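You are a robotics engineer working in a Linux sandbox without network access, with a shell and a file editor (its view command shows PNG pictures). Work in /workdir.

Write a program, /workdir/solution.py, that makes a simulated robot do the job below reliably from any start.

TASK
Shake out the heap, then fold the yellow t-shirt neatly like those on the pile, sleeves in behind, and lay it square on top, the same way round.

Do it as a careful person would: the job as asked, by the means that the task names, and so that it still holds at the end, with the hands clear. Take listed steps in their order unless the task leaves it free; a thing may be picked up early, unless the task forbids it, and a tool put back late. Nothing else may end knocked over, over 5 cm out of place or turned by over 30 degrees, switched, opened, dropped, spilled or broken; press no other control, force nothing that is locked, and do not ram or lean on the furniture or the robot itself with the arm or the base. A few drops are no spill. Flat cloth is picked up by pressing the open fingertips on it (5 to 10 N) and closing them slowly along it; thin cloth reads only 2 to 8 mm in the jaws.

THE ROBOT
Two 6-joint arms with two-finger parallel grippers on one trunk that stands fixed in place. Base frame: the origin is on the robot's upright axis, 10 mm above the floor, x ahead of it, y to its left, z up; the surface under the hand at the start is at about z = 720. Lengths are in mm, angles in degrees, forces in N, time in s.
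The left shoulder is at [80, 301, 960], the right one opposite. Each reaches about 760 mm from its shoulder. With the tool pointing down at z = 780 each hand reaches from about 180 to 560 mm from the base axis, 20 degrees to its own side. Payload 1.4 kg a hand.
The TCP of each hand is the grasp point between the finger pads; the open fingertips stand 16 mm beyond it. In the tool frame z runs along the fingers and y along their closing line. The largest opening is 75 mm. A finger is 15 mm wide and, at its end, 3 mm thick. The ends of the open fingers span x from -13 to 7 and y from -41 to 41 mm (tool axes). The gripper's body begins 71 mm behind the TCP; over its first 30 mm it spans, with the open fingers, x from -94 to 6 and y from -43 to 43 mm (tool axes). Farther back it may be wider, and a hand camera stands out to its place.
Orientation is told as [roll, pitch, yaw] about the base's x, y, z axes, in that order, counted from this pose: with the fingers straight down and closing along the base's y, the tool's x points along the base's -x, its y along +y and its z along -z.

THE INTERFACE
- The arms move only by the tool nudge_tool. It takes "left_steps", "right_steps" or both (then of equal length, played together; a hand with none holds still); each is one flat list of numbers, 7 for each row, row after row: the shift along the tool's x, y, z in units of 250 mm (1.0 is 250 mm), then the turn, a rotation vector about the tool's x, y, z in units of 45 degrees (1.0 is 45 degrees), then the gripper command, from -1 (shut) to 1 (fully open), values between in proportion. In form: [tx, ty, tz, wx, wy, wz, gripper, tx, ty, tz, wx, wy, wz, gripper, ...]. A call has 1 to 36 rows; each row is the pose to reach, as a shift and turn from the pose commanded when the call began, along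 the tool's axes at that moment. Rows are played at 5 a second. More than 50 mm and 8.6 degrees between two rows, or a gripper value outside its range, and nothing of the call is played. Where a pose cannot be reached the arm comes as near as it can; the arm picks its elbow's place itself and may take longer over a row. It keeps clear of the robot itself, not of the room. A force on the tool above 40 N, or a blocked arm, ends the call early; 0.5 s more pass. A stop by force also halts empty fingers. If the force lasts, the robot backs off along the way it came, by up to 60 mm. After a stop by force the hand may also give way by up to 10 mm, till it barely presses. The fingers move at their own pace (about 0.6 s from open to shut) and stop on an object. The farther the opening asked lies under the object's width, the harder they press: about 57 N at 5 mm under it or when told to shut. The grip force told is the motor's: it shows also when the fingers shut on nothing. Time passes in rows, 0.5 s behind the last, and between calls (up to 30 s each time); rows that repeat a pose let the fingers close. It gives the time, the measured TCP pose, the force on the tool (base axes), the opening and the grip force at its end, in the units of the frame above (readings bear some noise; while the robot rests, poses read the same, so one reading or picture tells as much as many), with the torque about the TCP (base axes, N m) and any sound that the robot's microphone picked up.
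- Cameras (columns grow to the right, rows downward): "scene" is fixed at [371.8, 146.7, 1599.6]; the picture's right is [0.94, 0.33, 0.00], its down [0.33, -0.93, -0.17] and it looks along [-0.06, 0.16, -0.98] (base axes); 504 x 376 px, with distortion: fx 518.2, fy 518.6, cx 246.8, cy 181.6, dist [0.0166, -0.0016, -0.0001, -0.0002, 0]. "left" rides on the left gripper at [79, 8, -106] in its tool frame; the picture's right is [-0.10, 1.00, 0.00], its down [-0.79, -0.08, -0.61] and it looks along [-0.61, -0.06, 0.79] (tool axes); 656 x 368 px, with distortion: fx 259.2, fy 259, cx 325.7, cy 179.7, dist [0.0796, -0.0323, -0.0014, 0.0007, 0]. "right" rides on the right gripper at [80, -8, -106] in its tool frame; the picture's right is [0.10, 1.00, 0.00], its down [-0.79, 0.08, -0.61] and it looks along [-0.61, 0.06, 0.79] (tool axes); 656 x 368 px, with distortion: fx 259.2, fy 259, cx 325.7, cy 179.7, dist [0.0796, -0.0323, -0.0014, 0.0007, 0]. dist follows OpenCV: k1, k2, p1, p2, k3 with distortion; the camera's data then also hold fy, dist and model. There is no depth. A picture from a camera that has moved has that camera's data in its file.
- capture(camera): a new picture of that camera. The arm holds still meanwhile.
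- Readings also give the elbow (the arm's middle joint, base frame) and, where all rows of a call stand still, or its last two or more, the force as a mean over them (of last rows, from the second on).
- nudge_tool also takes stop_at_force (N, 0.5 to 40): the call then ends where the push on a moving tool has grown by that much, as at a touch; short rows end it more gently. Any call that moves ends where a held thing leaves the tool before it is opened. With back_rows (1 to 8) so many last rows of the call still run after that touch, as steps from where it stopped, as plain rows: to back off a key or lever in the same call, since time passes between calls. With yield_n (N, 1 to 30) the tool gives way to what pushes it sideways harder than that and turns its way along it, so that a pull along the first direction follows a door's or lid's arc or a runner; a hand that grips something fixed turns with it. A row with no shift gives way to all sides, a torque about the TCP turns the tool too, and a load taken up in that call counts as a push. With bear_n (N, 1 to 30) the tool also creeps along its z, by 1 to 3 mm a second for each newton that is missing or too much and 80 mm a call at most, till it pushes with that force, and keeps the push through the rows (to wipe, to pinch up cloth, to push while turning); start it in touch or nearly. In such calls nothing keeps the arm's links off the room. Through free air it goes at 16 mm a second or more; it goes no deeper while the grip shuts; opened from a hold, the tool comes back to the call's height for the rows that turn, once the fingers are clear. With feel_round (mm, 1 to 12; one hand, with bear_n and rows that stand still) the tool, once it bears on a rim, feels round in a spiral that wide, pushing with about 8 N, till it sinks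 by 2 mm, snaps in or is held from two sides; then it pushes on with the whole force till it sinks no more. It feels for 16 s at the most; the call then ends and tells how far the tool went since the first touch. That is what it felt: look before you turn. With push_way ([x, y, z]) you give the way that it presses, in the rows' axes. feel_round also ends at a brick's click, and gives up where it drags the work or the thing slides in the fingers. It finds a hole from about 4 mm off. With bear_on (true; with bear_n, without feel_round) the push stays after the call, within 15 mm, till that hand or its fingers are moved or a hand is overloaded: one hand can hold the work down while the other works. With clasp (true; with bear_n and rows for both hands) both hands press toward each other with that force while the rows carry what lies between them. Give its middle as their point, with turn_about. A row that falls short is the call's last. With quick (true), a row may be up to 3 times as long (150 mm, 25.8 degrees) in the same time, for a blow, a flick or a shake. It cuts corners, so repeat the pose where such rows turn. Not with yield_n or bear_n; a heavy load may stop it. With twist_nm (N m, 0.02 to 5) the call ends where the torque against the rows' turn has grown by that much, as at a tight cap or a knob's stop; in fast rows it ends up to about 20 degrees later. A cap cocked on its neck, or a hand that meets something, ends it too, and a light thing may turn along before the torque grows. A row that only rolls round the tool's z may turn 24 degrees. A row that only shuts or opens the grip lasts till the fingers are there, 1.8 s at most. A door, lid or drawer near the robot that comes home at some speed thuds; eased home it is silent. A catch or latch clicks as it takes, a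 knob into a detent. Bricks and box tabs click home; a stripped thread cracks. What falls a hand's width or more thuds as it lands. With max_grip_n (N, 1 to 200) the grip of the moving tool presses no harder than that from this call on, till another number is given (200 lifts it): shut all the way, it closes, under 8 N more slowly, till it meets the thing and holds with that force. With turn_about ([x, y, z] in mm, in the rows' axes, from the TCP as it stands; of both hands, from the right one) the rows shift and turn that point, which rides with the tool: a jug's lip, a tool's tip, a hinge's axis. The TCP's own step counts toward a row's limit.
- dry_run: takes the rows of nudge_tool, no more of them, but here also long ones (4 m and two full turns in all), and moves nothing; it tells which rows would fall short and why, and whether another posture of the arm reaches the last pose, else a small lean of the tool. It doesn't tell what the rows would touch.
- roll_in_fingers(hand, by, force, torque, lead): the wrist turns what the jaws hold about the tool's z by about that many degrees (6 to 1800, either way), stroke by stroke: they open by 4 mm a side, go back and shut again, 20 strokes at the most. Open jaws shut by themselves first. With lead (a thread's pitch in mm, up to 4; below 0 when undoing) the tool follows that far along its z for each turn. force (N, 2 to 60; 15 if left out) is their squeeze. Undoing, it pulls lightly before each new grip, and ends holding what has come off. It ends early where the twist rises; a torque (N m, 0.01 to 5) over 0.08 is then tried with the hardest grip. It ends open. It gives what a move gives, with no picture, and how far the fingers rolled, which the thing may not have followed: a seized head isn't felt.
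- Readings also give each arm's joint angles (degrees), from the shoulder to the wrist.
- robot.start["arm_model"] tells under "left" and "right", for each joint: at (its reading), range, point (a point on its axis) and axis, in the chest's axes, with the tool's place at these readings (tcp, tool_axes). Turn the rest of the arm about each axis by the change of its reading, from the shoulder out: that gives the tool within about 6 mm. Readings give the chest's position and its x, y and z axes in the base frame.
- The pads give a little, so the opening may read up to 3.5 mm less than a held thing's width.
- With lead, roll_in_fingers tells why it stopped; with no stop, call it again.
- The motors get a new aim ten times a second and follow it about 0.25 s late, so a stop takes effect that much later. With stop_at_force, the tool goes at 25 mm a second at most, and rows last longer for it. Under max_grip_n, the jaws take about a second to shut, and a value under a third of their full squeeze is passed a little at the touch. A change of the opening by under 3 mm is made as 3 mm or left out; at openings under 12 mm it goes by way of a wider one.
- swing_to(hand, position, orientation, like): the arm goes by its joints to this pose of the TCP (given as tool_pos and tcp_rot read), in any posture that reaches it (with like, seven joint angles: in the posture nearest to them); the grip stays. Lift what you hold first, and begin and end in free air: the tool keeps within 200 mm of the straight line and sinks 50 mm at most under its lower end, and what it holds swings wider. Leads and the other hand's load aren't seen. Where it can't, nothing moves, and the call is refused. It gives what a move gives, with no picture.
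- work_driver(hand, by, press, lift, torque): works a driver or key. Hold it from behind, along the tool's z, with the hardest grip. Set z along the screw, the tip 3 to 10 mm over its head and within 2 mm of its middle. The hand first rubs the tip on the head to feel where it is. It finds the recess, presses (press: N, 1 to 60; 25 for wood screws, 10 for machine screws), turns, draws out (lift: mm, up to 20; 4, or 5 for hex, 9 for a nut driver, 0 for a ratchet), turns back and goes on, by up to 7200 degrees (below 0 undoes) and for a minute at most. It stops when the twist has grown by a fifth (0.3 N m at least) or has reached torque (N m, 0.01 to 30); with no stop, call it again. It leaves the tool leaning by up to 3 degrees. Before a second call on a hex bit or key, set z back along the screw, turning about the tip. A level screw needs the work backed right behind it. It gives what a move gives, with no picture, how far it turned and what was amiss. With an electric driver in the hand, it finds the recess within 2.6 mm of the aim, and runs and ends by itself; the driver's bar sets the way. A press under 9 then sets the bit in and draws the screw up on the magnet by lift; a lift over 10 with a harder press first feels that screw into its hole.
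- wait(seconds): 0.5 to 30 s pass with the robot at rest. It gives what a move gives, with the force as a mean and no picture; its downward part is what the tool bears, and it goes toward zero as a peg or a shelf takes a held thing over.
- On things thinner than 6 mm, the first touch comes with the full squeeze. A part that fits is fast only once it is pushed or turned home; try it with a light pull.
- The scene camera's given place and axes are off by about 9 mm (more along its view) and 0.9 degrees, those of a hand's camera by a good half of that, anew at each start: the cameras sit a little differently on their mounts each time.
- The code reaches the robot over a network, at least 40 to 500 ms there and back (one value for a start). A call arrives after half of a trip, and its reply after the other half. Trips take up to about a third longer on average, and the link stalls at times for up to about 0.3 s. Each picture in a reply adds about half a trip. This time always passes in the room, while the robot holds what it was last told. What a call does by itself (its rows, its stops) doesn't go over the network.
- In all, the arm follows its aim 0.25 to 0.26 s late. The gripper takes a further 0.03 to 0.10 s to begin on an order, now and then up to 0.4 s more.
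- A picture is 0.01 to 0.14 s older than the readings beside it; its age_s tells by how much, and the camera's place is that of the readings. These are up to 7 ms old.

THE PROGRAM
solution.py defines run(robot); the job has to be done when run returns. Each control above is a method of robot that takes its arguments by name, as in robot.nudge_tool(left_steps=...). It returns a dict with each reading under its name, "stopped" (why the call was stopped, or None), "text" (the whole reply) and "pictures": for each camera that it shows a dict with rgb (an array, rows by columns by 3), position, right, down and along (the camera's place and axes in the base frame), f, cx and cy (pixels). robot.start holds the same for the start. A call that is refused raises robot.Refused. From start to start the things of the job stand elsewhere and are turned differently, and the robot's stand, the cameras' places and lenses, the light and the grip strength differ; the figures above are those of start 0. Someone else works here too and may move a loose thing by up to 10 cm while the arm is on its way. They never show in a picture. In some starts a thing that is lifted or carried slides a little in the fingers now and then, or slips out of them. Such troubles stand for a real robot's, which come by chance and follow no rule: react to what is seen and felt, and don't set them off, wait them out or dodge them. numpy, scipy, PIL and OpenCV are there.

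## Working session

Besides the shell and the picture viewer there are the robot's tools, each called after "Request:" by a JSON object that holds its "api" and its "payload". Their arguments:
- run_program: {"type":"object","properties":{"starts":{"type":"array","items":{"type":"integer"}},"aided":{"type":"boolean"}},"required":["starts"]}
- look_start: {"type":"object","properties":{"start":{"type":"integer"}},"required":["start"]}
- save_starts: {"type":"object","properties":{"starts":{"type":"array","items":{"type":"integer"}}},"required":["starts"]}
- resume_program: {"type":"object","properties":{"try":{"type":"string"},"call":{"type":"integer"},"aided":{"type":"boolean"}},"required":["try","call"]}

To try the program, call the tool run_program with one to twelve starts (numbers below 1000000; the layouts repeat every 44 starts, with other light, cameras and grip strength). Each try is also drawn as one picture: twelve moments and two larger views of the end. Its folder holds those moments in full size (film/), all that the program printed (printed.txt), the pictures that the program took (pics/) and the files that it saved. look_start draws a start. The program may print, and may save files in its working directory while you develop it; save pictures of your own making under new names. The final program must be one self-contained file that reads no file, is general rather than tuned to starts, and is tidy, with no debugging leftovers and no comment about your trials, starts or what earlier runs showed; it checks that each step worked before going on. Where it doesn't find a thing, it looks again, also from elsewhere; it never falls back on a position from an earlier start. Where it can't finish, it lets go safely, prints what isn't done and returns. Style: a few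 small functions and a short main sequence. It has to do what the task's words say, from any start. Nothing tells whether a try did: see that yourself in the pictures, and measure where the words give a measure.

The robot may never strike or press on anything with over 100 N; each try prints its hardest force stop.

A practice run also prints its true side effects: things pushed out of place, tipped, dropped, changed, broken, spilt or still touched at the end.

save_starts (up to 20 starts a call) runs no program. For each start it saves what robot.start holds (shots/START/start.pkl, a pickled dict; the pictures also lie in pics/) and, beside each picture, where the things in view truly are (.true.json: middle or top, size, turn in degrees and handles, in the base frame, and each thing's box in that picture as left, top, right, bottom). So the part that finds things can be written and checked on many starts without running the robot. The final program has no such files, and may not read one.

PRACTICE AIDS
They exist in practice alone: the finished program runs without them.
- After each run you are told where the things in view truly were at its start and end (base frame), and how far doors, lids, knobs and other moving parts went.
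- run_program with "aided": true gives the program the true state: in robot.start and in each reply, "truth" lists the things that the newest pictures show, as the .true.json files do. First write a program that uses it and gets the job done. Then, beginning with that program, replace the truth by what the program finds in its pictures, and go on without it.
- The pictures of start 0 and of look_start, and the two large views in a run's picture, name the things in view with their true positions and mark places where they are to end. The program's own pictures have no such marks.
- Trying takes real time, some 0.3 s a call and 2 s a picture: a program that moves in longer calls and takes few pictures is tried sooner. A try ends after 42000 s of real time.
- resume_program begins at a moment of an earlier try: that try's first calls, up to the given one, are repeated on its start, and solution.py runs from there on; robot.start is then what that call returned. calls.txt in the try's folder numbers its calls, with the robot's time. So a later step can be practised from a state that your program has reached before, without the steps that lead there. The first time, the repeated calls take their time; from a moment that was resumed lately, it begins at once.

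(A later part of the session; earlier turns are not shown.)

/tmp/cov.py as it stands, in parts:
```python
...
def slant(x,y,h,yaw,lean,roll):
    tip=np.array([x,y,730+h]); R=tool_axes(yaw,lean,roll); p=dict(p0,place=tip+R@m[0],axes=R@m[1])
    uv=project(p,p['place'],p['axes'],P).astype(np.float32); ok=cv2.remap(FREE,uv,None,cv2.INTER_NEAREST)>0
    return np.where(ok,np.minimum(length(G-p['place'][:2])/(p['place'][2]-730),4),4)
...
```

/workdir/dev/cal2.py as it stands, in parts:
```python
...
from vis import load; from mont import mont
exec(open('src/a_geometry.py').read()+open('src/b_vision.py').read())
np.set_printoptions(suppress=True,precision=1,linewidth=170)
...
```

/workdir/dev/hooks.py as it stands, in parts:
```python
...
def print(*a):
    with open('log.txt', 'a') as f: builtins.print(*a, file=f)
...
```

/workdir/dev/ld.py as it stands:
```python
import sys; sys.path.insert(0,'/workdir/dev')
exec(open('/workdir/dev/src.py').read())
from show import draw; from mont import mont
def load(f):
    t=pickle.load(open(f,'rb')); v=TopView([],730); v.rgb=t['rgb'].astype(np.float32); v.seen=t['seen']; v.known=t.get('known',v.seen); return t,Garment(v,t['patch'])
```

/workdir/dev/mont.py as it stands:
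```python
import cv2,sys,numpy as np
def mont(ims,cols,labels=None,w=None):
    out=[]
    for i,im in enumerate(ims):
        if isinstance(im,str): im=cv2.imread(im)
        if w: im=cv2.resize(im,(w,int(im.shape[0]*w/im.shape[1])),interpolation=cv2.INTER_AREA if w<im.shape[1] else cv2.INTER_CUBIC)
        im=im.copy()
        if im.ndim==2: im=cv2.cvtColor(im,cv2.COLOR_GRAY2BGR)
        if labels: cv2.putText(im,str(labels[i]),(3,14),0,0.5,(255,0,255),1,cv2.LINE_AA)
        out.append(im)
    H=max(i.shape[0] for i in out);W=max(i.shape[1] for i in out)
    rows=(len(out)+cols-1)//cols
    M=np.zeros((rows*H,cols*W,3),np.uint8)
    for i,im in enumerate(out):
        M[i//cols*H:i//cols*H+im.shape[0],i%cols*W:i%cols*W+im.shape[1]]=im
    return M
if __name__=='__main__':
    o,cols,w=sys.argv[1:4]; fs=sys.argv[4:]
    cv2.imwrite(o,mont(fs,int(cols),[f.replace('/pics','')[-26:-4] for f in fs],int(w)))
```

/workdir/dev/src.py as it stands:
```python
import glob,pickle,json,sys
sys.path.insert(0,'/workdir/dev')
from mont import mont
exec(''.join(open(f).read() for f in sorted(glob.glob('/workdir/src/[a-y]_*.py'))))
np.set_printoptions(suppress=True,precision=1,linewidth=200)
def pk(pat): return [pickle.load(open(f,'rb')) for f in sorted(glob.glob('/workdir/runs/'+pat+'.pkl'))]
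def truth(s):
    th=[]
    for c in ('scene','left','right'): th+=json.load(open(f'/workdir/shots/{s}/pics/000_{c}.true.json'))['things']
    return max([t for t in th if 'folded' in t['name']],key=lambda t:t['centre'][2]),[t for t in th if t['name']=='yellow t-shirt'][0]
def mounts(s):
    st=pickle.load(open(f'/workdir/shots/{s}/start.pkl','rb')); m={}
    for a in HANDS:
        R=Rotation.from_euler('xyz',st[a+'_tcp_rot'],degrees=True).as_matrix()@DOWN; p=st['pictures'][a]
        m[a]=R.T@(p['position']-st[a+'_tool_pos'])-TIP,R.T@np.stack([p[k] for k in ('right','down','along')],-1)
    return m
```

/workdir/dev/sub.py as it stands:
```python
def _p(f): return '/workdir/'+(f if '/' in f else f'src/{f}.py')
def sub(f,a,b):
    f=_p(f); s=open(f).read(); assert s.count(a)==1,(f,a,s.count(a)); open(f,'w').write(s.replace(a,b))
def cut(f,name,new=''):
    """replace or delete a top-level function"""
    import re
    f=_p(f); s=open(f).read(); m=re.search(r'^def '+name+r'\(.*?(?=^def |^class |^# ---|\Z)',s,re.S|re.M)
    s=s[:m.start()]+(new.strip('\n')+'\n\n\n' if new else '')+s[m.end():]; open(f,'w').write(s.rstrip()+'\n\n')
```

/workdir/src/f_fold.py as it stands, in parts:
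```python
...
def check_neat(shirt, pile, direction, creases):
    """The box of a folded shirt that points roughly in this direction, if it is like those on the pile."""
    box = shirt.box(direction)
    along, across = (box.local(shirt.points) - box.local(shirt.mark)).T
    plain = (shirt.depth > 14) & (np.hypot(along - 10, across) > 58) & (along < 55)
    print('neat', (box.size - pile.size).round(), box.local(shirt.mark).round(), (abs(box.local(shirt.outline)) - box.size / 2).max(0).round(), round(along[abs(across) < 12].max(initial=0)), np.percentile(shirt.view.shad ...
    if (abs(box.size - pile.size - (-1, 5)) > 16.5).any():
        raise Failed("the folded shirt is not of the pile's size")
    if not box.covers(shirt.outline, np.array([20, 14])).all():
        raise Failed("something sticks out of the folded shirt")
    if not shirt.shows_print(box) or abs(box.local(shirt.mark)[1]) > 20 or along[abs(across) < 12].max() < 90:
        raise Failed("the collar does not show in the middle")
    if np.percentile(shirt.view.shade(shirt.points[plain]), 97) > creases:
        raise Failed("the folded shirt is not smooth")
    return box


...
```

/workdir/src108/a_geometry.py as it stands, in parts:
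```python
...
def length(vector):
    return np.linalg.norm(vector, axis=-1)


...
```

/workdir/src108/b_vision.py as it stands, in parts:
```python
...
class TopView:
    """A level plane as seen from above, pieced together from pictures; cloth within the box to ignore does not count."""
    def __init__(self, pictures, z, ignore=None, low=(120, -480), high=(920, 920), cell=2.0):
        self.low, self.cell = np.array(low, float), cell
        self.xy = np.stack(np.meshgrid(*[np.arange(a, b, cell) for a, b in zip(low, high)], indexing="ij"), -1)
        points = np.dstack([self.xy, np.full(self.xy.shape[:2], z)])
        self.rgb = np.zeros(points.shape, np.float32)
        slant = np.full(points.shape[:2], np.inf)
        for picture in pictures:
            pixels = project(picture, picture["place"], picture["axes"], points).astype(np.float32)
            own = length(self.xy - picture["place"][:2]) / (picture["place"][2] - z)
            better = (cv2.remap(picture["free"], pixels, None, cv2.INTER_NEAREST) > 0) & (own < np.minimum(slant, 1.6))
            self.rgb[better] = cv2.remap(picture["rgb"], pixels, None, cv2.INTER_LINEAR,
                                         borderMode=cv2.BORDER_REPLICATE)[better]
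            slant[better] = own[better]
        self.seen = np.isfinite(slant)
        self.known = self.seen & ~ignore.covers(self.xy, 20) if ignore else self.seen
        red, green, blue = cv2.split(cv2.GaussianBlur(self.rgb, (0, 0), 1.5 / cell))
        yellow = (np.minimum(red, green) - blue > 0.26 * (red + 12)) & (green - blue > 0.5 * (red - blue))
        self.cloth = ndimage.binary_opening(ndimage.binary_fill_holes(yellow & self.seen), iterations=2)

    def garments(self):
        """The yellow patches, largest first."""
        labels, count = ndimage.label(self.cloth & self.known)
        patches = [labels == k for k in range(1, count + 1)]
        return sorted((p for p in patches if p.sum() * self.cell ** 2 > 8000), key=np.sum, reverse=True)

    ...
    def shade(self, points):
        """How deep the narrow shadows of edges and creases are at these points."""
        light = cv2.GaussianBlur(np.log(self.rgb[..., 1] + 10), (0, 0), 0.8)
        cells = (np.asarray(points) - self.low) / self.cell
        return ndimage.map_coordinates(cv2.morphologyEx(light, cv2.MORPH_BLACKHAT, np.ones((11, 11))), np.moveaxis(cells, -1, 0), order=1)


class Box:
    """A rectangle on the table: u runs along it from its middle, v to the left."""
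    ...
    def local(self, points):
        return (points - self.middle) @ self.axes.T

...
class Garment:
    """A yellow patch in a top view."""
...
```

```bash
cd /workdir; cat src/d_calibrate.py src/e_spread.py
```

```text
# ---------------------------------------------------------------- getting to know the place

def find_print(rig):
    """Where the print of the pile's top shirt is, and a picture that shows all of it."""
    stations = [-80, -220, 50]
    for _ in range(6):
        picture = rig.look(RIGHT, at=(275, stations[0]), h=250, yaw=0, lean=-5)
        stations.append(stations.pop(0))
        view = TopView([picture], rig.table + 40)
        for spot, strength in map(view.printed, view.garments()):
            print('patch', spot, strength)  # DEV
            if strength > 0.2 and view.seen[length(view.xy - spot) < 45].all():
                return np.append(spot, rig.table + 40), picture
            if strength > 0.2:
                stations.insert(0, spot[1])
    raise Failed("the pile is not to be seen")


def viewpoints(rig, hand, mark):
    """Widely differing waypoints from which a hand's camera sees the mark."""
    options = np.array(list(product(range(-100, 101, 10), range(-20, 41, 10), range(-30, 31, 15),
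                                    range(-36, 37, 12), (240, 300, 360))), float)
    turn, lean, roll, aside, distance = options.T
    yaw = bearing(mark[:2] - ARM_BASE[hand]) + turn
    axes = tool_axes(yaw, lean, roll)
    ray = np.stack(np.broadcast_arrays(-0.36, np.tan(np.radians(aside)), 1), -1)
    lens = mark - np.einsum("nij,nj->ni", axes, ray * (distance / length(ray))[:, None])
    tip = lens - axes @ LENS
    usable = (within_range(joints_for(hand, tip, axes)) & within_range(joints_for(hand, tip + [0, 0, FINGER_HALF], axes))
              & (tip[:, 0] > 235) & (lens[:, 0] > 210) & (tip[:, 2] > mark[2] + 110) & (lens[:, 2] > mark[2] + 0.65 * distance))
    for part in (LENS, MOTOR, WRIST):
        usable &= length((tip + axes @ part)[:, :2] - ARM_BASE[hand] * [1, -1]) > 260  # clear of the other arm
    for wish_turn, wish in product((-90, 0, 90), ((-20, 0, -36, 240), (30, 0, -36, 360), (30, 0, 36, 240), (-20, 0, 36, 360))):
        k = np.argmin(length((options - [wish_turn, *wish]) / [10, 15, 40, 12, 80]) + 1e3 * ~usable)
        yield dict(at=tip[k, :2], h=tip[k, 2] - rig.table, yaw=yaw[k], lean=lean[k], roll=roll[k])


def sight(picture, pattern, mark):
    """The pixel at which a picture shows the pattern that lies near the mark, or None."""
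    view = TopView([picture], mark[2], None, mark[:2] - 120, mark[:2] + 120, 1.0)
    if not view.cloth.any():
        return None
    view.rgb[~view.seen] = np.median(view.rgb[view.cloth], 0)
    match = cv2.matchTemplate(view.rgb, pattern, cv2.TM_CCOEFF_NORMED)
    middle = view.xy[np.unravel_index(match.argmax(), match.shape)] + (np.array(pattern.shape[:2]) - 1) / 2
    if match.max() < 0.7 or not view.seen[length(view.xy - middle) < 18].all():
        return None
    return project(picture, picture["place"], picture["axes"], np.append(middle, mark[2]))


def calibrate(rig):
    """Find the errors of joints and camera mounts by watching the pile's print from many sides."""
    rig.park(LEFT)
    mark, picture = find_print(rig)
    pattern = TopView([picture], mark[2], None, mark[:2] - 30, mark[:2] + 30.5, 1.0).rgb
    sightings = []
    for hand in (RIGHT, LEFT):
        pictures = [rig.look(hand, **where) for where in viewpoints(rig, hand, mark)]
        found = [(picture, pixel) for picture in pictures if (pixel := sight(picture, pattern, mark)) is not None]
        rig.park(hand)
        print(hand, 'found', len(found))  # DEV
        if len(found) < 7:
            raise Failed("the pile's print was lost from view")
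        sightings += found

    def misfit(x):
        errors = dict(zip(HANDS, np.split(x[3:], 2)))
        off = [project(picture, *rig.camera(picture, errors[picture["hand"]]), mark + x[:3]) - pixel for picture, pixel in sightings]
        return np.concatenate([np.ravel(off) / 0.7, x[3:] / np.tile(LIKELY_ERROR, 2)])

    fit = least_squares(misfit, np.zeros(3 + 2 * len(LIKELY_ERROR)), loss="soft_l1", f_scale=2)
    print('fit', np.abs(fit.fun[:-30]).mean().round(2), *np.split(fit.x[3:], 2), mark + fit.x[:3])  # DEV
    pixels, errors = np.split(abs(fit.fun), [2 * len(sightings)])
    if pixels.mean() > 3.5 or errors.max() > 5:
        raise Failed("the pile did not lie still")
    rig.error = dict(zip(HANDS, np.split(fit.x[3:], 2)))
    rig.read_state()
    return mark + fit.x[:3]


def touch(rig, hand, spot, above):
    """The height at which the fingertips, coming down from above, meet the table."""
    over = dict(at=spot, yaw=bearing(spot - ARM_BASE[hand]), lean=0, roll=0, grip=35, h=170)
    rig.move({hand: [over, dict(h=above + 15)]}, quick=True)
    for h in np.arange(above, above - 120, -7.0):
        rig.move({hand: [dict(h=h)]})
        tip, axes = rig.true_pose(hand)
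        reached = tip[2] - FINGER_HALF * abs(axes[2, 0]) - rig.table
        if reached - h > 13:
            rig.move({hand: [dict(h=170)]}, quick=True)
            return reached
    raise Failed("the table was not found")


def look_down(rig, hand, direction):
    """A picture, from high up, of the band of table that runs in this direction from the arm's base."""
    side = -1 if hand == LEFT else 1
    turn = dict(yaw=direction + 85 * side, lean=-16, roll=-28 * side)
    tip = np.append(ARM_BASE[hand] + 345 * heading(direction), 453) - tool_axes(**turn) @ LENS
    return rig.look(hand, at=tip[:2], h=tip[2], **turn)


def survey(rig, hand, near, height, ignore=None):
    """The garment nearest to a point, looked at from above until all of its outline has been seen."""
    first = bearing(near - ARM_BASE[hand])
    directions = sorted(set(np.clip(first + 18 * np.arange(-4.5, 5), -64, 64)), key=lambda d: abs(d - first))
    pictures = [look_down(rig, hand, directions.pop(0))]
    while directions:
        pictures.append(look_down(rig, hand, directions.pop(0)))
        view = TopView(pictures, rig.table + height, ignore)
        patches = view.garments()
        if patches:
            patch = min(patches, key=lambda p: length(view.xy[p] - near).min())
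            hidden = view.xy[ndimage.binary_dilation(patch, iterations=5) & ~view.seen & (view.xy[..., 0] > TRUNK[0])]
            wanted = [d for d in map(bearing, hidden - ARM_BASE[hand]) if abs(d) < 70]
            if len(wanted) < 10:
                return Garment(view, patch)
            directions.sort(key=lambda d: abs(d - wanted[0]))
    raise Failed("the garment could not be seen whole")


def find_shirt(rig, near, height=4):
    return survey(rig, LEFT, near, height, rig.pile)


def find_pile(rig, near, top, ignore=None):
    """Note the top shirt of the pile as a box that points toward its collar."""
    shirt = survey(rig, RIGHT, near, top - 8, ignore)
    rig.pile = shirt.box(bearing(shirt.points.mean(0) - shirt.mark))
    rig.pile.top = top
    pile = rig.pile; print('pile', pile.middle, round(pile.direction), pile.size, round(top), pile.local(shirt.mark)); rig.pb = (pile.middle, pile.direction, pile.size); rig.ph = top  # DEV


def bare_spot(wish, shirt, pile):
    """The spot nearest to the wished one where nothing lies on the table."""
    spots = np.array(list(product(range(250, 460, 10), range(0, 650, 10))), float)
    free = (length(spots[:, None] - shirt.points[::20]).min(1) > 55) & ~pile.covers(spots, 70)
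    return spots[np.argmin(length(spots - wish) + 1e4 * ~free)]


def prepare(rig):
    """Calibrate the arms, find the pile and feel for the table."""
    mark = calibrate(rig)
    find_pile(rig, mark[:2], mark[2] - rig.table)
    rig.park(RIGHT)
    heap = find_shirt(rig, WORK_MIDDLE)
    table = touch(rig, LEFT, bare_spot((430, 550), heap, rig.pile), rig.pile.top - 20)
    rig.park(LEFT)
    rig.error[RIGHT][BASE][2] += table - touch(rig, RIGHT, bare_spot((260, 220), heap, rig.pile), table + 14)
    rig.table += table
    rig.pile.top -= table
    rig.read_state()


# ---------------------------------------------------------------- handling cloth

def pinch(rig, grips, opening, force, sweep=0, least=0.9, floor=0):
    """Pick up cloth under each hand's waypoint; where too little is caught, try again farther in.

    With sweep, the hand starts so far outward and comes in as it closes, to take an edge through all its layers.
    """
    def inward(grip, by):
        return grip["at"] + by * heading(grip["inward"])

    rig.move({hand: [READY[hand], {**grip, "at": inward(grip, -sweep), "grip": opening}, dict(h=floor + 45), {}]
              for hand, grip in grips.items()}, quick=True)
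    for farther in (0, 6, 16):
        rig.move({hand: [dict(at=inward(grip, farther - sweep), h=floor + 30, grip=opening, rows=3), dict(h=floor + 12),
                         dict(h=floor + 1, rows=2), dict(press=force, rows=3),
                         dict(at=inward(grip, farther), grip=0, press=1.3 * force, rows=max(5, opening // 7)),
                         dict(press=force, rows=2), dict(h=floor + 12, press=0)] for hand, grip in grips.items()})
        grips = {hand: grip for hand, grip in grips.items() if not rig.holds(hand, least)}
        if not grips:
            return
        opening, force = opening + 3, force + 0.7
    raise Failed("the cloth was not caught")


def carry(rig, ways, **how):
    """Move with cloth in the hands and make sure that it is still there."""
    rig.move(ways, **how)
    if not all(rig.holds(hand) for hand in ways):
        raise Failed("the cloth slipped out")


def abreast(span, way):
    """Waypoints for both hands side by side, from the right hand's (x, y, h, lean)."""
    return {LEFT: [dict(at=(x, y + span), h=h, yaw=20, lean=lean) for x, y, h, lean in way],
            RIGHT: [dict(at=(x, y), h=h, yaw=bearing((x, y) - ARM_BASE[RIGHT]), lean=lean) for x, y, h, lean in way]}


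def let_go(rig, hands):
    rig.move({hand: [dict(grip=35, h=rig.state[hand]["h"] + 2, rows=3), dict(h=rig.state[hand]["h"] + 60)] for hand in hands})


def grip_at(hand, spot, inward, lean=20, h=80):
    return dict(at=spot, h=h, inward=inward, yaw=bearing(spot - ARM_BASE[hand]), lean=lean)


def can_pick(rig, hand, spot):
    """Whether a hand reaches a spot on the table and stays clear of the pile."""
    joints = rig.aim(hand, dict(grip_at(hand, spot, 0), h=0, roll=0, spin=0, grip=0, press=0))
    return joints is not None and spot[0] > 225 and length(spot - ARM_BASE[hand]) < REACH - 5 and rig.clears_pile(*pose_for(hand, joints))


def hand_over(rig, spot, lean):
    """Lay what the left hand holds where the right hand can take it."""
    start = rig.state[LEFT]["at"]
    high = np.clip(length(start - spot) / 3, 20, 130)
    carry(rig, {LEFT: [dict(at=(start + spot) / 2, h=high, lean=lean), dict(at=spot, h=14, yaw=0)]})
    let_go(rig, [LEFT])


def swing(rig, start, end, pivot, direction):
    """Bear on the cloth with the left hand and slide that spot round a pivot, which trails after it."""
    first, last = start - pivot, end - pivot
    way, turn, tail = [(start, 0)], 0, pivot
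    for t in np.linspace(0, 1, 9)[1:]:
        at = pivot + (length(first) * (1 - t) + length(last) * t) * heading(bearing(first) + t * wrap(bearing(last) - bearing(first)))
        tail = at - length(first) * heading(bearing(at - tail))
        way.append((at, wrap(bearing(at - tail) - bearing(first))))
    yaw = wrap(2 * direction + 140 + way[-1][1]) / 2 + 20 - way[-1][1] / 2
    rig.move({LEFT: [dict(at=start, h=110, yaw=yaw, lean=0, roll=0, spin=0, grip=OPEN), dict(h=55)]}, quick=True)
    rig.move({LEFT: [dict(h=15), dict(h=3, press=2, rows=3), *[dict(at=at, yaw=yaw + turn) for at, turn in way[1:]], {},
                     dict(h=23, press=0, rows=2), dict(h=100)]}, step=28)


def slide(rig, shirt, shift, direction):
    """Draw a flat shirt over the table by a spot near its leading side."""
    way = shift / length(shift)
    start = shirt.points.mean(0) + 95 * way
    swing(rig, start, start + shift, start - 1000 * way, direction)


def set_down(rig):
    """Lower whatever the hands hold, let it go and move them aside."""
    holding = [hand for hand in HANDS if rig.state[hand]["grip"] < 10 and rig.holds(hand)]
    aloft = any(rig.state[hand]["h"] > 150 or rig.pile.covers(rig.state[hand]["at"], 10) for hand in holding)
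    with suppress(Failed):
        if aloft and len(holding) == 2:
            lay_away(rig, length(rig.state[LEFT]["at"] - rig.state[RIGHT]["at"]))
        elif aloft:
            hand, spot = (LEFT, WORK_MIDDLE) if LEFT in holding else (RIGHT, HANDOVER + [0, 50])
            rig.park(RIGHT if hand == LEFT else LEFT)
            rig.move({hand: [dict(grip_at(hand, spot, 0, 40, 430), roll=0, spin=0), dict(h=70)]})
    with suppress(Failed):
        rig.move({hand: [dict(grip=50, press=0, rows=4)] for hand in HANDS})
    for hand in HANDS:
        with suppress(Failed):
            rig.park(hand)


def persist(rig, tries, step):
    """Repeat a step, with empty hands, until it works; but only so often, and while there is time."""
    for _ in range(tries - 1):
        try:
            return step(rig)
        except Failed as failure:
            if not rig.has_time():
                raise
            print("trying again:", failure)
            set_down(rig)
    return step(rig)


# ---------------------------------------------------------------- spreading the shirt

def far_ends(shirt):
    """Grips for two ends of the shirt, the right hand's first, and whether they are likely to be its cuffs.

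    The cuffs are the side ends of an open shirt and stand out from a heap. Else a corner lies farthest away.
    """
    heaped = length(np.ptp(shirt.points, axis=0)) < 380
    x, y = shirt.points.T
    usable = (x > 215) & (heaped | (x < 440) | (y > 250))
    hull = np.array([shirt.farthest(direction, 0, usable) for direction in range(0, 360, 5)])
    apart = length(hull[:, None] - hull)
    first = apart.max(1).argmax() if shirt.area < 55000 else 0
    ends, cuffs = hull[[first, apart[first].argmax()]], heaped
    for half in (HALF_SHIRT, HALF_FLOPPED):
        place, overlap = shirt.as_spread(half, half)
        if overlap > 0.8:
            ends, cuffs = [shirt.farthest(place.direction + turn, 0, usable) for turn in (-105, 105)], True
    near, far = sorted(ends, key=lambda end: length(end - ARM_BASE[RIGHT]))
    return *[grip_at(hand, shirt.farthest(bearing(end - other), 12, usable & (length(shirt.points - end) < 80)),
                     bearing(other - end), h=150) for hand, end, other in ((RIGHT, near, far), (LEFT, far, near))], cuffs


def lay_away(rig, span):
    """Lower the hanging shirt onto the table with the side that faces the robot up."""
    carry(rig, abreast(span, [(250, 230, 400, 50), (245, 240, 310, 40), (390, 255, 160, 45), (500, 265, 60, 50)]), step=38)


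def shake_out(rig, right, left):
    """Lift the shirt by two grips, stretch it until it holds the hands back, and shake it; gives their distance."""
    pinch(rig, {LEFT: left, RIGHT: right}, 28, 4, least=1.7)
    span = np.clip(length(left["at"] - right["at"]), 220, CUFF_SPAN - 100)
    carry(rig, {hand: [dict(h=150, lean=42)] + way for hand, way in abreast(span, [(420, 180, 430, 60)]).items()})
    for span in np.linspace(span, CUFF_SPAN, 5)[1:]:
        carry(rig, abreast(span, [(420, 180, 430, 60)]), step=30)
        if length(rig.true_pose(LEFT)[0] - rig.true_pose(RIGHT)[0]) < span - 22:
            span -= 22
            break
    print('span', round(span))  # DEV
    carry(rig, abreast(span, [(480, 180, 480, 72), (380, 180, 400, 52)] * 3 + [(420, 180, 430, 60)]), quick=True, step=140)
    return span


def faces_robot(rig, span):
    """Whether the hanging shirt has its print on the robot's side."""
    lay_away(rig, span)
    carry(rig, {LEFT: [dict(at=(445, 650), h=130, yaw=0, lean=10), {}]})
    view = TopView([rig.picture(LEFT)], rig.table + 15)
    for patch in view.garments(): keep(rig, Garment(view, patch))  # DEV
    body = Box((rig.state[LEFT]["at"] + rig.state[RIGHT]["at"]) / 2 - [0, 30], 0, (400, 240))
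    return any(Garment(view, patch).shows_print(body) for patch in view.garments()[:1])


def change_hands(rig):
    """Put the cuffs down so that each hand can take the other's; gives the new grips."""
    let_go(rig, [RIGHT])
    rig.park(RIGHT)
    hand_over(rig, HANDOVER, 42)
    shirt = find_shirt(rig, HANDOVER + [80, 80])
    return (grip_at(RIGHT, shirt.farthest(-110, 12, length(shirt.points - HANDOVER) < 75), 60, 32),
            dict(grip_at(LEFT, shirt.farthest(-60, 12, shirt.points[:, 0] > HANDOVER[0] + 80), 120), yaw=-105))


def lay_out(rig, span, shift):
    """Swing the hanging shirt's hem away and lay it down on the side that faces the robot."""
    way = np.array([(470, 155, 395, 72), (525, 155, 395, 80), (580, 155, 395, 88), (580, 155, 395, 88), (578, 155, 325, 80),
                    (545, 155, 235, 66), (497, 155, 165, 54), (449, 155, 115, 45), (403, 155, 82, 40), (360, 153, 62, 36),
                    (321, 152, 54, 30)]) + [*shift, 0, 0]
    way[:, 1] += 25 * rig.pile.covers(way[-1, :2], 5)
    carry(rig, abreast(span, [way[0]] * 6), step=20)
    carry(rig, abreast(span, way[1:]), quick=True, step=140)
    let_go(rig, HANDS)


def lift_over(rig, spot, inward):
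    """Lift the whole shirt by a spot and lay it out sideways, that spot within the right hand's reach."""
    pinch(rig, {LEFT: grip_at(LEFT, spot, inward, 0, 150)}, 28, 4, least=1.7)
    carry(rig, {LEFT: [dict(at=np.maximum(spot, (290, 0)), h=150, lean=42), dict(at=(430, 640), h=430, yaw=20, lean=60)]})
    hand_over(rig, HANDOVER, 0)


def shake_and_lay(rig, shirt):
    """Shake the shirt out by two ends and lay it down; first bring one of them within the right hand's reach."""
    right, left, cuffs = far_ends(shirt)
    print('ends', right["at"], left["at"], cuffs)  # DEV
    crossed = Box(ARM_BASE[LEFT], left["yaw"]).local(right["at"])[1] > -62
    if can_pick(rig, RIGHT, right["at"]) and not crossed:
        span = shake_out(rig, right, left)
        cuffs = cuffs and span > CUFF_SPAN - 60
        if cuffs and not faces_robot(rig, span):
            span = shake_out(rig, *change_hands(rig))
        lay_out(rig, span, (0, 0) if cuffs and span > CUFF_SPAN - 60 else (-45, 85))
    elif cuffs and not can_pick(rig, RIGHT, right["at"]):
        spot = next((spot for spot in np.linspace(right["at"], HANDOVER, 20) if can_pick(rig, RIGHT, spot)), HANDOVER)
        pinch(rig, {LEFT: grip_at(LEFT, right["at"], right["inward"], 0, 150)}, 28, 4, least=1.7)
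        hand_over(rig, spot + 25 * heading(bearing(HANDOVER - right["at"])), 0)
    else:
        lift_over(rig, right["at"], right["inward"])


def flopped_shoulders(shirt):
    """For a shirt laid out with its shoulders fallen over on top: their crease, and how far beyond it each hand takes hold."""
    place, overlap = shirt.as_spread(HALF_FLOPPED, HALF_FLOPPED)
    if overlap < 0.86 or abs(place.direction) > 15:
        return None, None
    along, across = place.local(shirt.points).T
    middle = along[abs(across) < 60]
    crease, short = Box(place.at(middle.min(), 0), place.direction), np.arange(2, 56)
    seams = SHIRT_LENGTH - np.ptp(middle) - short
    shades = {hand: shirt.view.shade([[crease.at(u - 0.48 * v, side * (SHOULDER + v)) for v in range(-35, 30, 2)] for u in seams]).mean(1)
              for hand, side in SIDES.items()}
    if np.max(list(shades.values())) < 0.07:
        return None, None
    likely = np.interp(short, (30, 55), (1, 0.3))
    return crease, {hand: seams[np.argmax(shades[hand] * likely)] - inside for hand, inside in zip(HANDS, (8, 11))}


def open_shoulders(rig, crease, flaps):
    """Turn back the shoulders, which have flopped over while the shirt hung by its cuffs."""
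    rig.cycle = n = getattr(rig, 'cycle', 0) + 1  # DEV
    grips, ways = {}, {}
    for hand, side in SIDES.items():
        grips[hand] = dict(at=crease.at(flaps[hand], side * SHOULDER), h=80, inward=crease.direction - 154 * side,
                           yaw=-62 * side, lean=25, roll=4 * side)
        print('flap', hand, round(flaps[hand]), grips[hand]["at"])  # DEV
        arc = [dict(at=crease.at((flaps[hand] + t / 20) * heading(t)[0], side * (SHOULDER + t / 30)), yaw=-side * (62 + t / 10),
                    h=12 + 0.8 * flaps[hand] * heading(t)[1], roll=-side * t / 4.5) for t in range(30, 181, 30)]
        ways[hand] = [dict(point, at=np.maximum(point["at"], (188, 0))) for point in arc]
    pinch(rig, grips, 26, 2.8)
    hands(rig)  # DEV
    rig.move(ways, step=25)
    wiped = {hand: np.maximum(ways[hand][-1]["at"] - [20, 0], (180 - 8 * side, 0)) for hand, side in SIDES.items()}
    rig.move({hand: [dict(grip=25, rows=3), dict(at=end, h=8, rows=4), dict(at=end + [20, 0], h=45, rows=2),
                     dict(at=end + [100, 0], h=130, roll=0)] for hand, end in wiped.items()})


def lies_open(shirt):
    """Where the shirt begins if it lies open on its face, collar toward the robot; else None."""
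    place, overlap = shirt.as_spread()
    face_up = shirt.shows_print(Box(place.at(170, 0), place.direction, (220, 160)))
    return place if overlap > 0.85 and not face_up and abs(place.direction) < 25 else None


def ready_to_fold(shirt):
    """Whether the shirt lies open at full length, clear of the table's edge."""
    place = lies_open(shirt)
    if not place or place.middle[0] < 200:
        return False
    along, across = place.local(shirt.points).T
    print('spread', place.middle.round(), round(place.direction), [round(np.ptp(along[abs(across - v) < 25])) for v in (-70, 70)])  # DEV
    return all(np.ptp(along[abs(across - v) < 25]) > SHIRT_LENGTH - 25 for v in (-70, 70))


def spread_step(rig, shirt):
    """Do what brings the shirt nearer to lying flat on its face, collar toward the robot."""
    opened = lies_open(shirt)
    crease, flaps = flopped_shoulders(shirt)
    if opened and opened.middle[0] < 200:
        slide(rig, shirt, np.array([235 - opened.middle[0], 95]), opened.direction)
    elif crease:
        off = LAID - crease.at(0, -SHOULDER)
        print('laid off', off.round(), round(crease.direction), length(crease.at(flaps[RIGHT], -SHOULDER) - ARM_BASE[RIGHT]).round())  # DEV
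        beyond = length(crease.at(flaps[RIGHT], -SHOULDER) - ARM_BASE[RIGHT] - rig.error[RIGHT][BASE][:2]) - REACH
        if off[0] > 20 or beyond > 0:
            slide(rig, shirt, off - [0, max(beyond + off @ heading(62) + 20, 0)], crease.direction)
        else:
            open_shoulders(rig, crease, flaps)
    else:
        shake_and_lay(rig, shirt)


def spread(rig):
    """Work on the shirt until it lies flat on its face. Where it does not budge, lift it by its middle."""
    near, earlier = WORK_MIDDLE, [False, False]
    for _ in range(16):
        rig.park(RIGHT)
        shirt = find_shirt(rig, near)
        near = shirt.points.mean(0)
        checkpoint(rig, 'spread')  # DEV
        if ready_to_fold(shirt):
            return shirt
        try:
            if all((shirt.patch ^ patch).sum() < 0.05 * shirt.patch.sum() for patch in earlier):
                lift_over(rig, shirt.points[shirt.depth.argmax()], 0)
            else:
                spread_step(rig, shirt)
        except Failed as failure:
            print("starting afresh:", failure)
            set_down(rig)
        earlier = [earlier[1], shirt.patch]
    raise Failed("the shirt could not be spread out")
```

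```bash
cd /workdir; cat dev/hooks.py | head -150; cat dev/clean.py; cat dev/neat.py; ls runs | tail -30; ls runs/108_start179 | head -60
```

```text
# ======== DEV HOOKS
import builtins, json, pickle, time, traceback, glob
np.set_printoptions(suppress=True, precision=1, linewidth=200)
def print(*a):
    with open('log.txt', 'a') as f: builtins.print(*a, file=f)
class Spy:
    def __init__(s, robot, n=0):
        s.r = robot; s.start = robot.start; s.Refused = robot.Refused; s.n = n; s.t0 = time.time(); s.shirt = None; s.pile = None; s.rig = None; s.t = 0
    def __getattr__(s, name):
        def call(**kw):
            s.n += 1
            r = getattr(s.r, name)(**kw)
            for t in r.get('truth', []):
                if name == 'capture' and t['name'] == 'yellow t-shirt': s.shirt = t; s.own = np.array(t['own_corners'] + [t['neck']])
                if t['name'].startswith('folded') and (s.pile is None or t['centre'][2] >= s.pile['centre'][2] - 5): s.pile = t
            if name == 'nudge_tool' and s.rig:
                rig = s.rig; rig.reading = r; o = f"[{s.n} t={r['time_s']:.0f} w={time.time()-s.t0:.0f}]"
                for a in HANDS:
                    if a + '_steps' in kw:
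                        p, R = rig.true_pose(a)
                        o += f" {a[0].upper()} {(p-[0,0,rig.table]).round().astype(int)} l{np.degrees(np.arctan2(-R[2,0],-R[2,2])):.0f} e{(rig.read_pose(a)[0]-rig.command[a][0]).round().astype(int)} g{r[a+'_gripper_width']}"
                print(o, r['stopped'] or '', *[l for l in r['text'].split('\n') if 'out of reach' in l or 'sound' in l])
            return r
        return call
_look = Rig.picture
def save(rig, p, name):
    s = rig.robot; f = f'{s.n:03d}_{name}'
    cv2.imwrite(f + '.png', p['rgb'][:, :, ::-1])
    d = {k: v for k, v in p.items() if k not in ('rgb', 'free')}
    if 'place' in p: d.update(position=p['place'], right=p['axes'][:, 0], down=p['axes'][:, 1], along=p['axes'][:, 2]); pickle.dump(dict(p, zt=rig.table, shirt=s.shirt, pile=s.pile), open(f + '.pkl', 'wb'))
    json.dump({**{k: (v.tolist() if isinstance(v, np.ndarray) else v) for k, v in d.items()}, 'shirt': s.shirt, 'zt': float(rig.table)}, open(f + '.json', 'w'))
def look(self, hand, **where):
    p = _look(self, hand, **where); save(self, p, TAG[0] + '_' + hand); return p
Rig.picture = look
TAG = ['cal']
def snap(rig, name='f'):
    save(rig, rig.robot.capture(camera='scene')['pictures']['scene'], name + '_scene')
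    s = rig.robot
    if s.shirt: print(f'[{s.n}] own', s.own.astype(int).tolist(), 'open', s.shirt['lies_open'], 'top', round(s.shirt['top_z'] - rig.table))
def checkpoint(rig, name):
    s = rig.robot; rig.ph = rig.pile.top; pickle.dump({k: v for k, v in vars(rig).items() if k not in ('robot', 'pile')}, open(f'rig{s.n}.pk', 'wb')); print('CHECKPOINT', name, s.n)
    if name == 'spread' and time.time() - s.t0 > LIMIT[0]: raise TimeUp
def resume(robot, run, n):
    rig = Rig.__new__(Rig); vars(rig).update(pickle.load(open(f'/workdir/runs/{run}/rig{n}.pk', 'rb'))); rig.pile = Box(*rig.pb, rig.ph); rig.robot = robot; robot.n = n; robot.rig = rig; [v.setdefault('spin', 0) for v in rig.state.values()]; return rig
_init = Rig.__init__
def init(self, robot): robot.rig = self; _init(self, robot)
Rig.__init__ = init
real_run = run
class TimeUp(Exception): pass
LIMIT = [1e9]
def stage(rig, name):
    checkpoint(rig, name); TAG[0] = name
def glimpse(rig, view, hand, *points):
    im = cv2.resize(view.rgb.astype(np.uint8), None, fx=view.cell, fy=view.cell)
    for p, c in zip(points, ((0, 0, 255), (255, 0, 0))): cv2.circle(im, tuple((p - view.low + (view.cell - 1) / 2).round().astype(int)[::-1].tolist()), 1, c, -1)
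    cv2.imwrite(f'{rig.robot.n:03d}_{hand[0]}.glimpse.png', im[::-1, ::-1, ::-1])
def run(robot):
    try: main(Spy(robot))
    except Exception: print(traceback.format_exc()); builtins.print('CRASH')
_survey = survey
def survey(rig, hand, near, height, ignore=None):
    return keep(rig, _survey(rig, hand, near, height, ignore))
def keep(rig, g, **more):
    s = rig.robot
    v = g.view; im = v.rgb.astype(np.uint8)
    pickle.dump(dict(rgb=im, seen=v.seen, known=v.known, patch=g.patch, low=v.low, cell=v.cell, shirt=s.shirt, pile=s.pile, **more), open(f'{s.n:03d}_{TAG[0]}.top', 'wb'))
    print(f'[{s.n}] survey {TAG[0]} area {g.area:.0f} print {v.printed(g.patch)[1]:.3f}', (s.own[:, :2].astype(int).tolist(), s.shirt['lies_open'], round(s.shirt['top_z'] - rig.table)) if s.shirt else '')
    return g
def hands(rig, which=HANDS):
    for a in which: im = rig.robot.capture(camera=a)['pictures'][a]['rgb'][70:270, 200:460, ::-1]; cv2.imwrite(f'{rig.robot.n:03d}_{a[0]}.hand.png', im)
def corners(b): return [b.at(i * b.size[0] / 2, j * b.size[1] / 2) for i, j in ((-1, -1), (-1, 1), (1, 1), (1, -1))]
def variant(first):
    import os
    return max(int(d[:3]) for d in os.listdir('/workdir/runs') if os.path.exists(f'/workdir/runs/{d}/film.png')) + 1 - first
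def truth_in(rig):
    s, p = rig.robot.shirt, rig.robot.pile; b = Box(p['centre'][:2], p['yaw'] + 90)
    print('TRUE corners', b.local(np.array(s['corners'])[:, :2]).astype(int).tolist(), 'own', np.c_[b.local(rig.robot.own[:, :2]), rig.robot.own[:, 2] - p['foot_top_z'][1]].astype(int).tolist(), 'top', s['top_z'] - p['foot_top_z'][1], s['lies_open'])
import zlib
CHOSEN = {}; SEED = ['']
def ticket(name):
    import os
    for k in range(99):
        try: os.mkdir(f'/workdir/dev/tickets/{name}{k}'); return k
        except FileExistsError: pass
        except OSError: return zlib.crc32((name + SEED[0]).encode())
def V(name, *options):
    if name not in CHOSEN:
        k, n = ticket(name), len(options)
        CHOSEN[name] = options[np.random.default_rng(zlib.crc32(f'{name}{k // n}'.encode())).permutation(n)[k % n]]; print('VAR', name, CHOSEN[name])
    return CHOSEN[name]
def inspect(rig, hand, near, name):
    side = -1 if hand == LEFT else 1; d = bearing(near - ARM_BASE[hand]); P = []; old = TAG[0]; TAG[0] = 'x'
    turn = dict(yaw=d + 85 * side, lean=-16, roll=-28 * side)
    for r, k in ((370, 5), (320, 8), (260, 5), (340, 17), (330, -3)):
        tip = np.append(ARM_BASE[hand] + r * heading(d - side * k), 435) - tool_axes(**turn) @ LENS
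        with suppress(Failed): P.append(rig.look(hand, at=tip[:2], h=tip[2], **turn))
    pickle.dump(dict(P=P, zt=rig.table, near=near, pb=rig.pb, ph=rig.ph), open(f'{rig.robot.n:03d}_{name}.stereo', 'wb')); TAG[0] = old
import re,glob,sys
s=''.join(open(f).read() for f in sorted(glob.glob('/workdir/src/[a-y]_*.py')))
s=''.join(l for l in s.splitlines(True) if not l.rstrip().endswith('# DEV'))
s=re.sub(r"V\('\w+', ([^,()]+)(, [^,()]+)*\)",r'\1',s)
open(sys.argv[1] if len(sys.argv)>1 else '/workdir/solution.py','w').write(s); compile(s,'s','exec')
# neat.py runs tag ncols : packets with their measures
import sys,re,glob; exec(open('/workdir/dev/ld.py').read())
ims=[];lab=[]
for d in sum([sorted(glob.glob(f'/workdir/runs/{r}_*')) for r in sys.argv[1].split(',')],[]):
    fs=sorted(glob.glob(f'{d}/*_{sys.argv[2]}.top'),key=lambda f:int(f.split('/')[-1].split('_')[0]))
    if not fs: continue
    pb=pickle.load(open(sorted(glob.glob(d+'/rig*.pk'))[-1],'rb'))['pb']; pile=Box(*pb)
    t,g=load(fs[-1]); b=g.box(pile.direction if sys.argv[2] in('end','lay') else 0)
    out=(abs(b.local(g.outline))-b.size/2).max(0); m=b.local(g.mark); al,ac=b.local(g.points).T
    neck=al[abs(ac-m[1])<12].max()-m[0]; tips=[al[(s*(ac-m[1])>30)].max()-m[0] for s in (1,-1)]
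    inner=g.points[(g.depth>14)&(length(g.points-b.at(m[0]+10,m[1]))>58)&(al<m[0]+55)]
    sh=np.percentile((g.view.shade if hasattr(g.view,'shade') else g.shade)(inner),97)
    k=1.45; uu,vv=np.meshgrid(np.arange(135,-135,-k),np.arange(125,-125,-k),indexing='ij'); f=pile if sys.argv[2] in('end','lay') else b
    P=(f.middle+uu[...,None]*f.axes[0]+vv[...,None]*f.axes[1]-g.view.low)/2
    im=cv2.remap(t['rgb'],P[...,::-1].astype(np.float32),None,cv2.INTER_CUBIC)[...,::-1].copy()
    im=cv2.copyMakeBorder(im,0,26,0,0,0)
    cv2.putText(im,'sz %d %d out %d %d f%.2f'%(*(b.size-pile.size),*out,g.area/b.size.prod()),(1,im.shape[0]-16),0,.36,(255,255,255))
    cv2.putText(im,'m %d %d n%d t%d %d s%.2f'%(*m,neck,*tips,sh),(1,im.shape[0]-4),0,.34,(255,255,255))
    ims.append(im); lab.append(d.split('/')[-1].replace('_start','/'))
cv2.imwrite('/workdir/view/a.png',mont(ims,int(sys.argv[3]),lab))
101_start75
102_start132
102_start133
102_start134
102_start135
102_start136
102_start137
102_start138
102_start139
102_start140
102_start141
102_start142
102_start143
103_start138
104_start143
105_start138
106_start138
107_start143
108_start108
108_start109
108_start110
108_start111
108_start112
108_start113
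108_start114
108_start147
108_start179
108_start180
108_start184
108_start187
006_cal_right.json
006_cal_right.pkl
006_cal_right.png
008_cal_right.json
008_cal_right.pkl
008_cal_right.png
010_cal_right.json
010_cal_right.pkl
010_cal_right.png
012_cal_right.json
012_cal_right.pkl
012_cal_right.png
014_cal_right.json
014_cal_right.pkl
014_cal_right.png
016_cal_right.json
016_cal_right.pkl
016_cal_right.png
018_cal_right.json
018_cal_right.pkl
018_cal_right.png
020_cal_right.json
020_cal_right.pkl
020_cal_right.png
022_cal_right.json
022_cal_right.pkl
022_cal_right.png
024_cal_right.json
024_cal_right.pkl
024_cal_right.png
026_cal_right.json
026_cal_right.pkl
026_cal_right.png
028_cal_right.json
028_cal_right.pkl
028_cal_right.png
030_cal_right.json
030_cal_right.pkl
030_cal_right.png
032_cal_right.json
032_cal_right.pkl
032_cal_right.png
036_cal_left.json
036_cal_left.pkl
036_cal_left.png
038_cal_left.json
038_cal_left.pkl
038_cal_left.png
040_cal_left.json
040_cal_left.pkl
040_cal_left.png
042_cal_left.json
042_cal_left.pkl
042_cal_left.png
044_cal_left.json
044_cal_left.pkl
044_cal_left.png
046_cal_left.json
046_cal_left.pkl
046_cal_left.png
```

```bash
cd /workdir; cat dev/ld.py; ls runs/108_start179 | grep -E 'end|across' | grep -E 'top|pkl'; grep -E '^neat|END|again' runs/108_start179/log.txt | head -20
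```

```text
import sys; sys.path.insert(0,'/workdir/dev')
exec(open('/workdir/dev/src.py').read())
from show import draw; from mont import mont
def load(f):
    t=pickle.load(open(f,'rb')); v=TopView([],730); v.rgb=t['rgb'].astype(np.float32); v.seen=t['seen']; v.known=t.get('known',v.seen); return t,Garment(v,t['patch'])
219_across_left.pkl
222_across_left.pkl
225_across_left.pkl
228_across_left.pkl
234_across_left.pkl
236_across.top
236_across_left.pkl
240_across_right.pkl
242_across.top
242_across_right.pkl
244_across_left.pkl
245_across_right.pkl
272_end_right.pkl
274_end.top
274_end_right.pkl
483_across_left.pkl
486_across_left.pkl
489_across_left.pkl
492_across_left.pkl
498_across_left.pkl
500_across.top
500_across_left.pkl
504_across_right.pkl
506_across.top
506_across_right.pkl
508_across_left.pkl
509_across_right.pkl
537_end_right.pkl
539_end.top
539_end_right.pkl
neat [5. 5.] [-11.   1.] [12.  7.] 114 0.06
END [-4.5  2.4] 1
neat [4. 4.] [-8. -1.] [9. 4.] 110 0.11
trying again: the folded shirt is not smooth
neat [15.  9.] [-7.  9.] [11.  6.] 113 0.05
END [-5.1  1.1] -1
neat [11.  3.] [-2.  2.] [12.  4.] 110 0.07
```

```bash
cd /workdir; cat dev/src.py; python3 - <<'E'
exec(open('dev/sub.py').read())
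sub('b_vision',"""        slant = np.full(points.shape[:2], np.inf)
        for picture in pictures:""","""        slant, source = np.full(points.shape[:2], np.inf), np.zeros(points.shape[:2], np.uint8)
        for number, picture in enumerate(pictures):""")
sub('b_vision',"""            slant[better] = own[better]
        self.seen = np.isfinite(slant)
""","""            slant[better], source[better] = own[better], number
        self.seen = np.isfinite(slant)
        self.joins = cv2.morphologyEx(source, cv2.MORPH_GRADIENT, np.ones((11, 11))) > 0
""")
sub('f_fold',"(along < 55)\n","(along < 55) & ~shirt.view.joins[shirt.patch]\n")
E
cat > /tmp/sh.py <<'E'
import sys,re,glob; exec(open('/workdir/dev/ld.py').read())
for d in sorted(glob.glob('/workdir/runs/*_start*')):
    if int(d.split('/')[-1][:3])<97: continue
    for f in sorted(glob.glob(d+'/*_end.top')):
        n=int(f.split('/')[-1].split('_')[0]); P=[]
        for k in range(n-8,n+1):
            for g in glob.glob(f'{d}/{k:03d}_end_right.pkl'): P.append(pickle.load(open(g,'rb')))
        if not P: continue
        r=pickle.load(open(sorted(glob.glob(d+'/rig*.pk'))[-1],'rb')); pile=Box(*r['pb'],r['ph'])
        v=TopView(P,P[0]['zt']+pile.top+20); patch=min(v.garments(),key=lambda p: length(v.xy[p]-pile.middle).min()); s=Garment(v,patch)
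        box=s.box(pile.direction); along,across=(box.local(s.points)-box.local(s.mark)).T
        plain=(s.depth>14)&(np.hypot(along-10,across)>58)&(along<55)
        print(d.split('/')[-1],n,len(P),'%.3f %.3f'%(np.percentile(v.shade(s.points[plain]),97),np.percentile(v.shade(s.points[plain&~v.joins[patch]]),97)),(box.size-pile.size).round())
E
python3 /tmp/sh.py | head -80
```

```text
import glob,pickle,json,sys
sys.path.insert(0,'/workdir/dev')
from mont import mont
exec(''.join(open(f).read() for f in sorted(glob.glob('/workdir/src/[a-y]_*.py'))))
np.set_printoptions(suppress=True,precision=1,linewidth=200)
def pk(pat): return [pickle.load(open(f,'rb')) for f in sorted(glob.glob('/workdir/runs/'+pat+'.pkl'))]
def truth(s):
    th=[]
    for c in ('scene','left','right'): th+=json.load(open(f'/workdir/shots/{s}/pics/000_{c}.true.json'))['things']
    return max([t for t in th if 'folded' in t['name']],key=lambda t:t['centre'][2]),[t for t in th if t['name']=='yellow t-shirt'][0]
def mounts(s):
    st=pickle.load(open(f'/workdir/shots/{s}/start.pkl','rb')); m={}
    for a in HANDS:
        R=Rotation.from_euler('xyz',st[a+'_tcp_rot'],degrees=True).as_matrix()@DOWN; p=st['pictures'][a]
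        m[a]=R.T@(p['position']-st[a+'_tool_pos'])-TIP,R.T@np.stack([p[k] for k in ('right','down','along')],-1)
    return m
097_start103 253 2 0.062 0.052 [-2. 10.]
097_start104 283 2 0.048 0.048 [-3. 12.]
097_start105 270 2 0.068 0.054 [-4. 10.]
097_start46 277 2 0.050 0.049 [3. 3.]
097_start52 281 2 0.055 0.050 [2. 8.]
097_start53 288 3 0.051 0.041 [ 8. 18.]
097_start57 282 2 0.055 0.049 [ 5. 18.]
097_start58 271 2 0.054 0.052 [ 2. 11.]
097_start91 262 2 0.051 0.051 [-7. 10.]
097_start93 257 2 0.058 0.059 [-3. 14.]
098_start20 286 3 0.049 0.050 [3. 8.]
098_start22 468 2 0.069 0.071 [ 8. -1.]
098_start24 271 2 0.064 0.062 [-4. 10.]
098_start26 427 2 0.050 0.048 [-1.  7.]
098_start27 310 3 0.077 0.052 [-0.  3.]
098_start28 330 2 0.056 0.057 [4. 5.]
098_start30 445 3 0.055 0.051 [2. 8.]
098_start31 504 3 0.070 0.053 [ 2. 25.]
101_start100 306 2 0.066 0.050 [3. 2.]
101_start101 310 2 0.053 0.042 [-2.  3.]
101_start102 303 2 0.055 0.054 [7. 3.]
101_start103 272 3 0.304 0.346 [0. 7.]
101_start103 724 3 0.055 0.055 [-1. 11.]
101_start104 295 2 0.061 0.055 [-6. 12.]
101_start105 286 2 0.068 0.056 [ 1. 12.]
101_start106 304 2 0.068 0.065 [-4.  6.]
101_start107 298 3 0.078 0.050 [-1. 11.]
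101_start65 313 2 0.065 0.062 [20.  7.]
101_start67 465 2 0.056 0.054 [-9.  7.]
101_start73 371 3 0.065 0.065 [ 4. 15.]
101_start75 266 2 0.050 0.050 [-7.  8.]
102_start132 554 3 0.057 0.052 [9. 6.]
102_start133 268 2 0.048 0.049 [2. 7.]
102_start134 447 2 0.050 0.044 [-1.  4.]
102_start135 273 2 0.128 0.097 [10. 10.]
102_start136 273 4 0.264 0.206 [58.  2.]
102_start137 274 3 0.052 0.050 [ 4. 16.]
102_start138 290 3 0.060 0.057 [2. 3.]
102_start139 290 3 0.078 0.060 [ 2. -2.]
102_start140 484 2 0.110 0.112 [3. 7.]
102_start141 299 3 0.065 0.055 [ 6. 19.]
102_start142 286 2 0.061 0.051 [-7.  5.]
102_start143 270 2 0.221 0.227 [-0. -1.]
102_start143 798 2 0.063 0.063 [7. 0.]Traceback (most recent call last):
  File "/tmp/sh.py", line 9, in <module>
    r=pickle.load(open(sorted(glob.glob(d+'/rig*.pk'))[-1],'rb')); pile=Box(*r['pb'],r['ph'])
                       ~~~~~~~~~~~~~~~~~~~~~~~~~~~~~~~^^^^
IndexError: list index out of range
```

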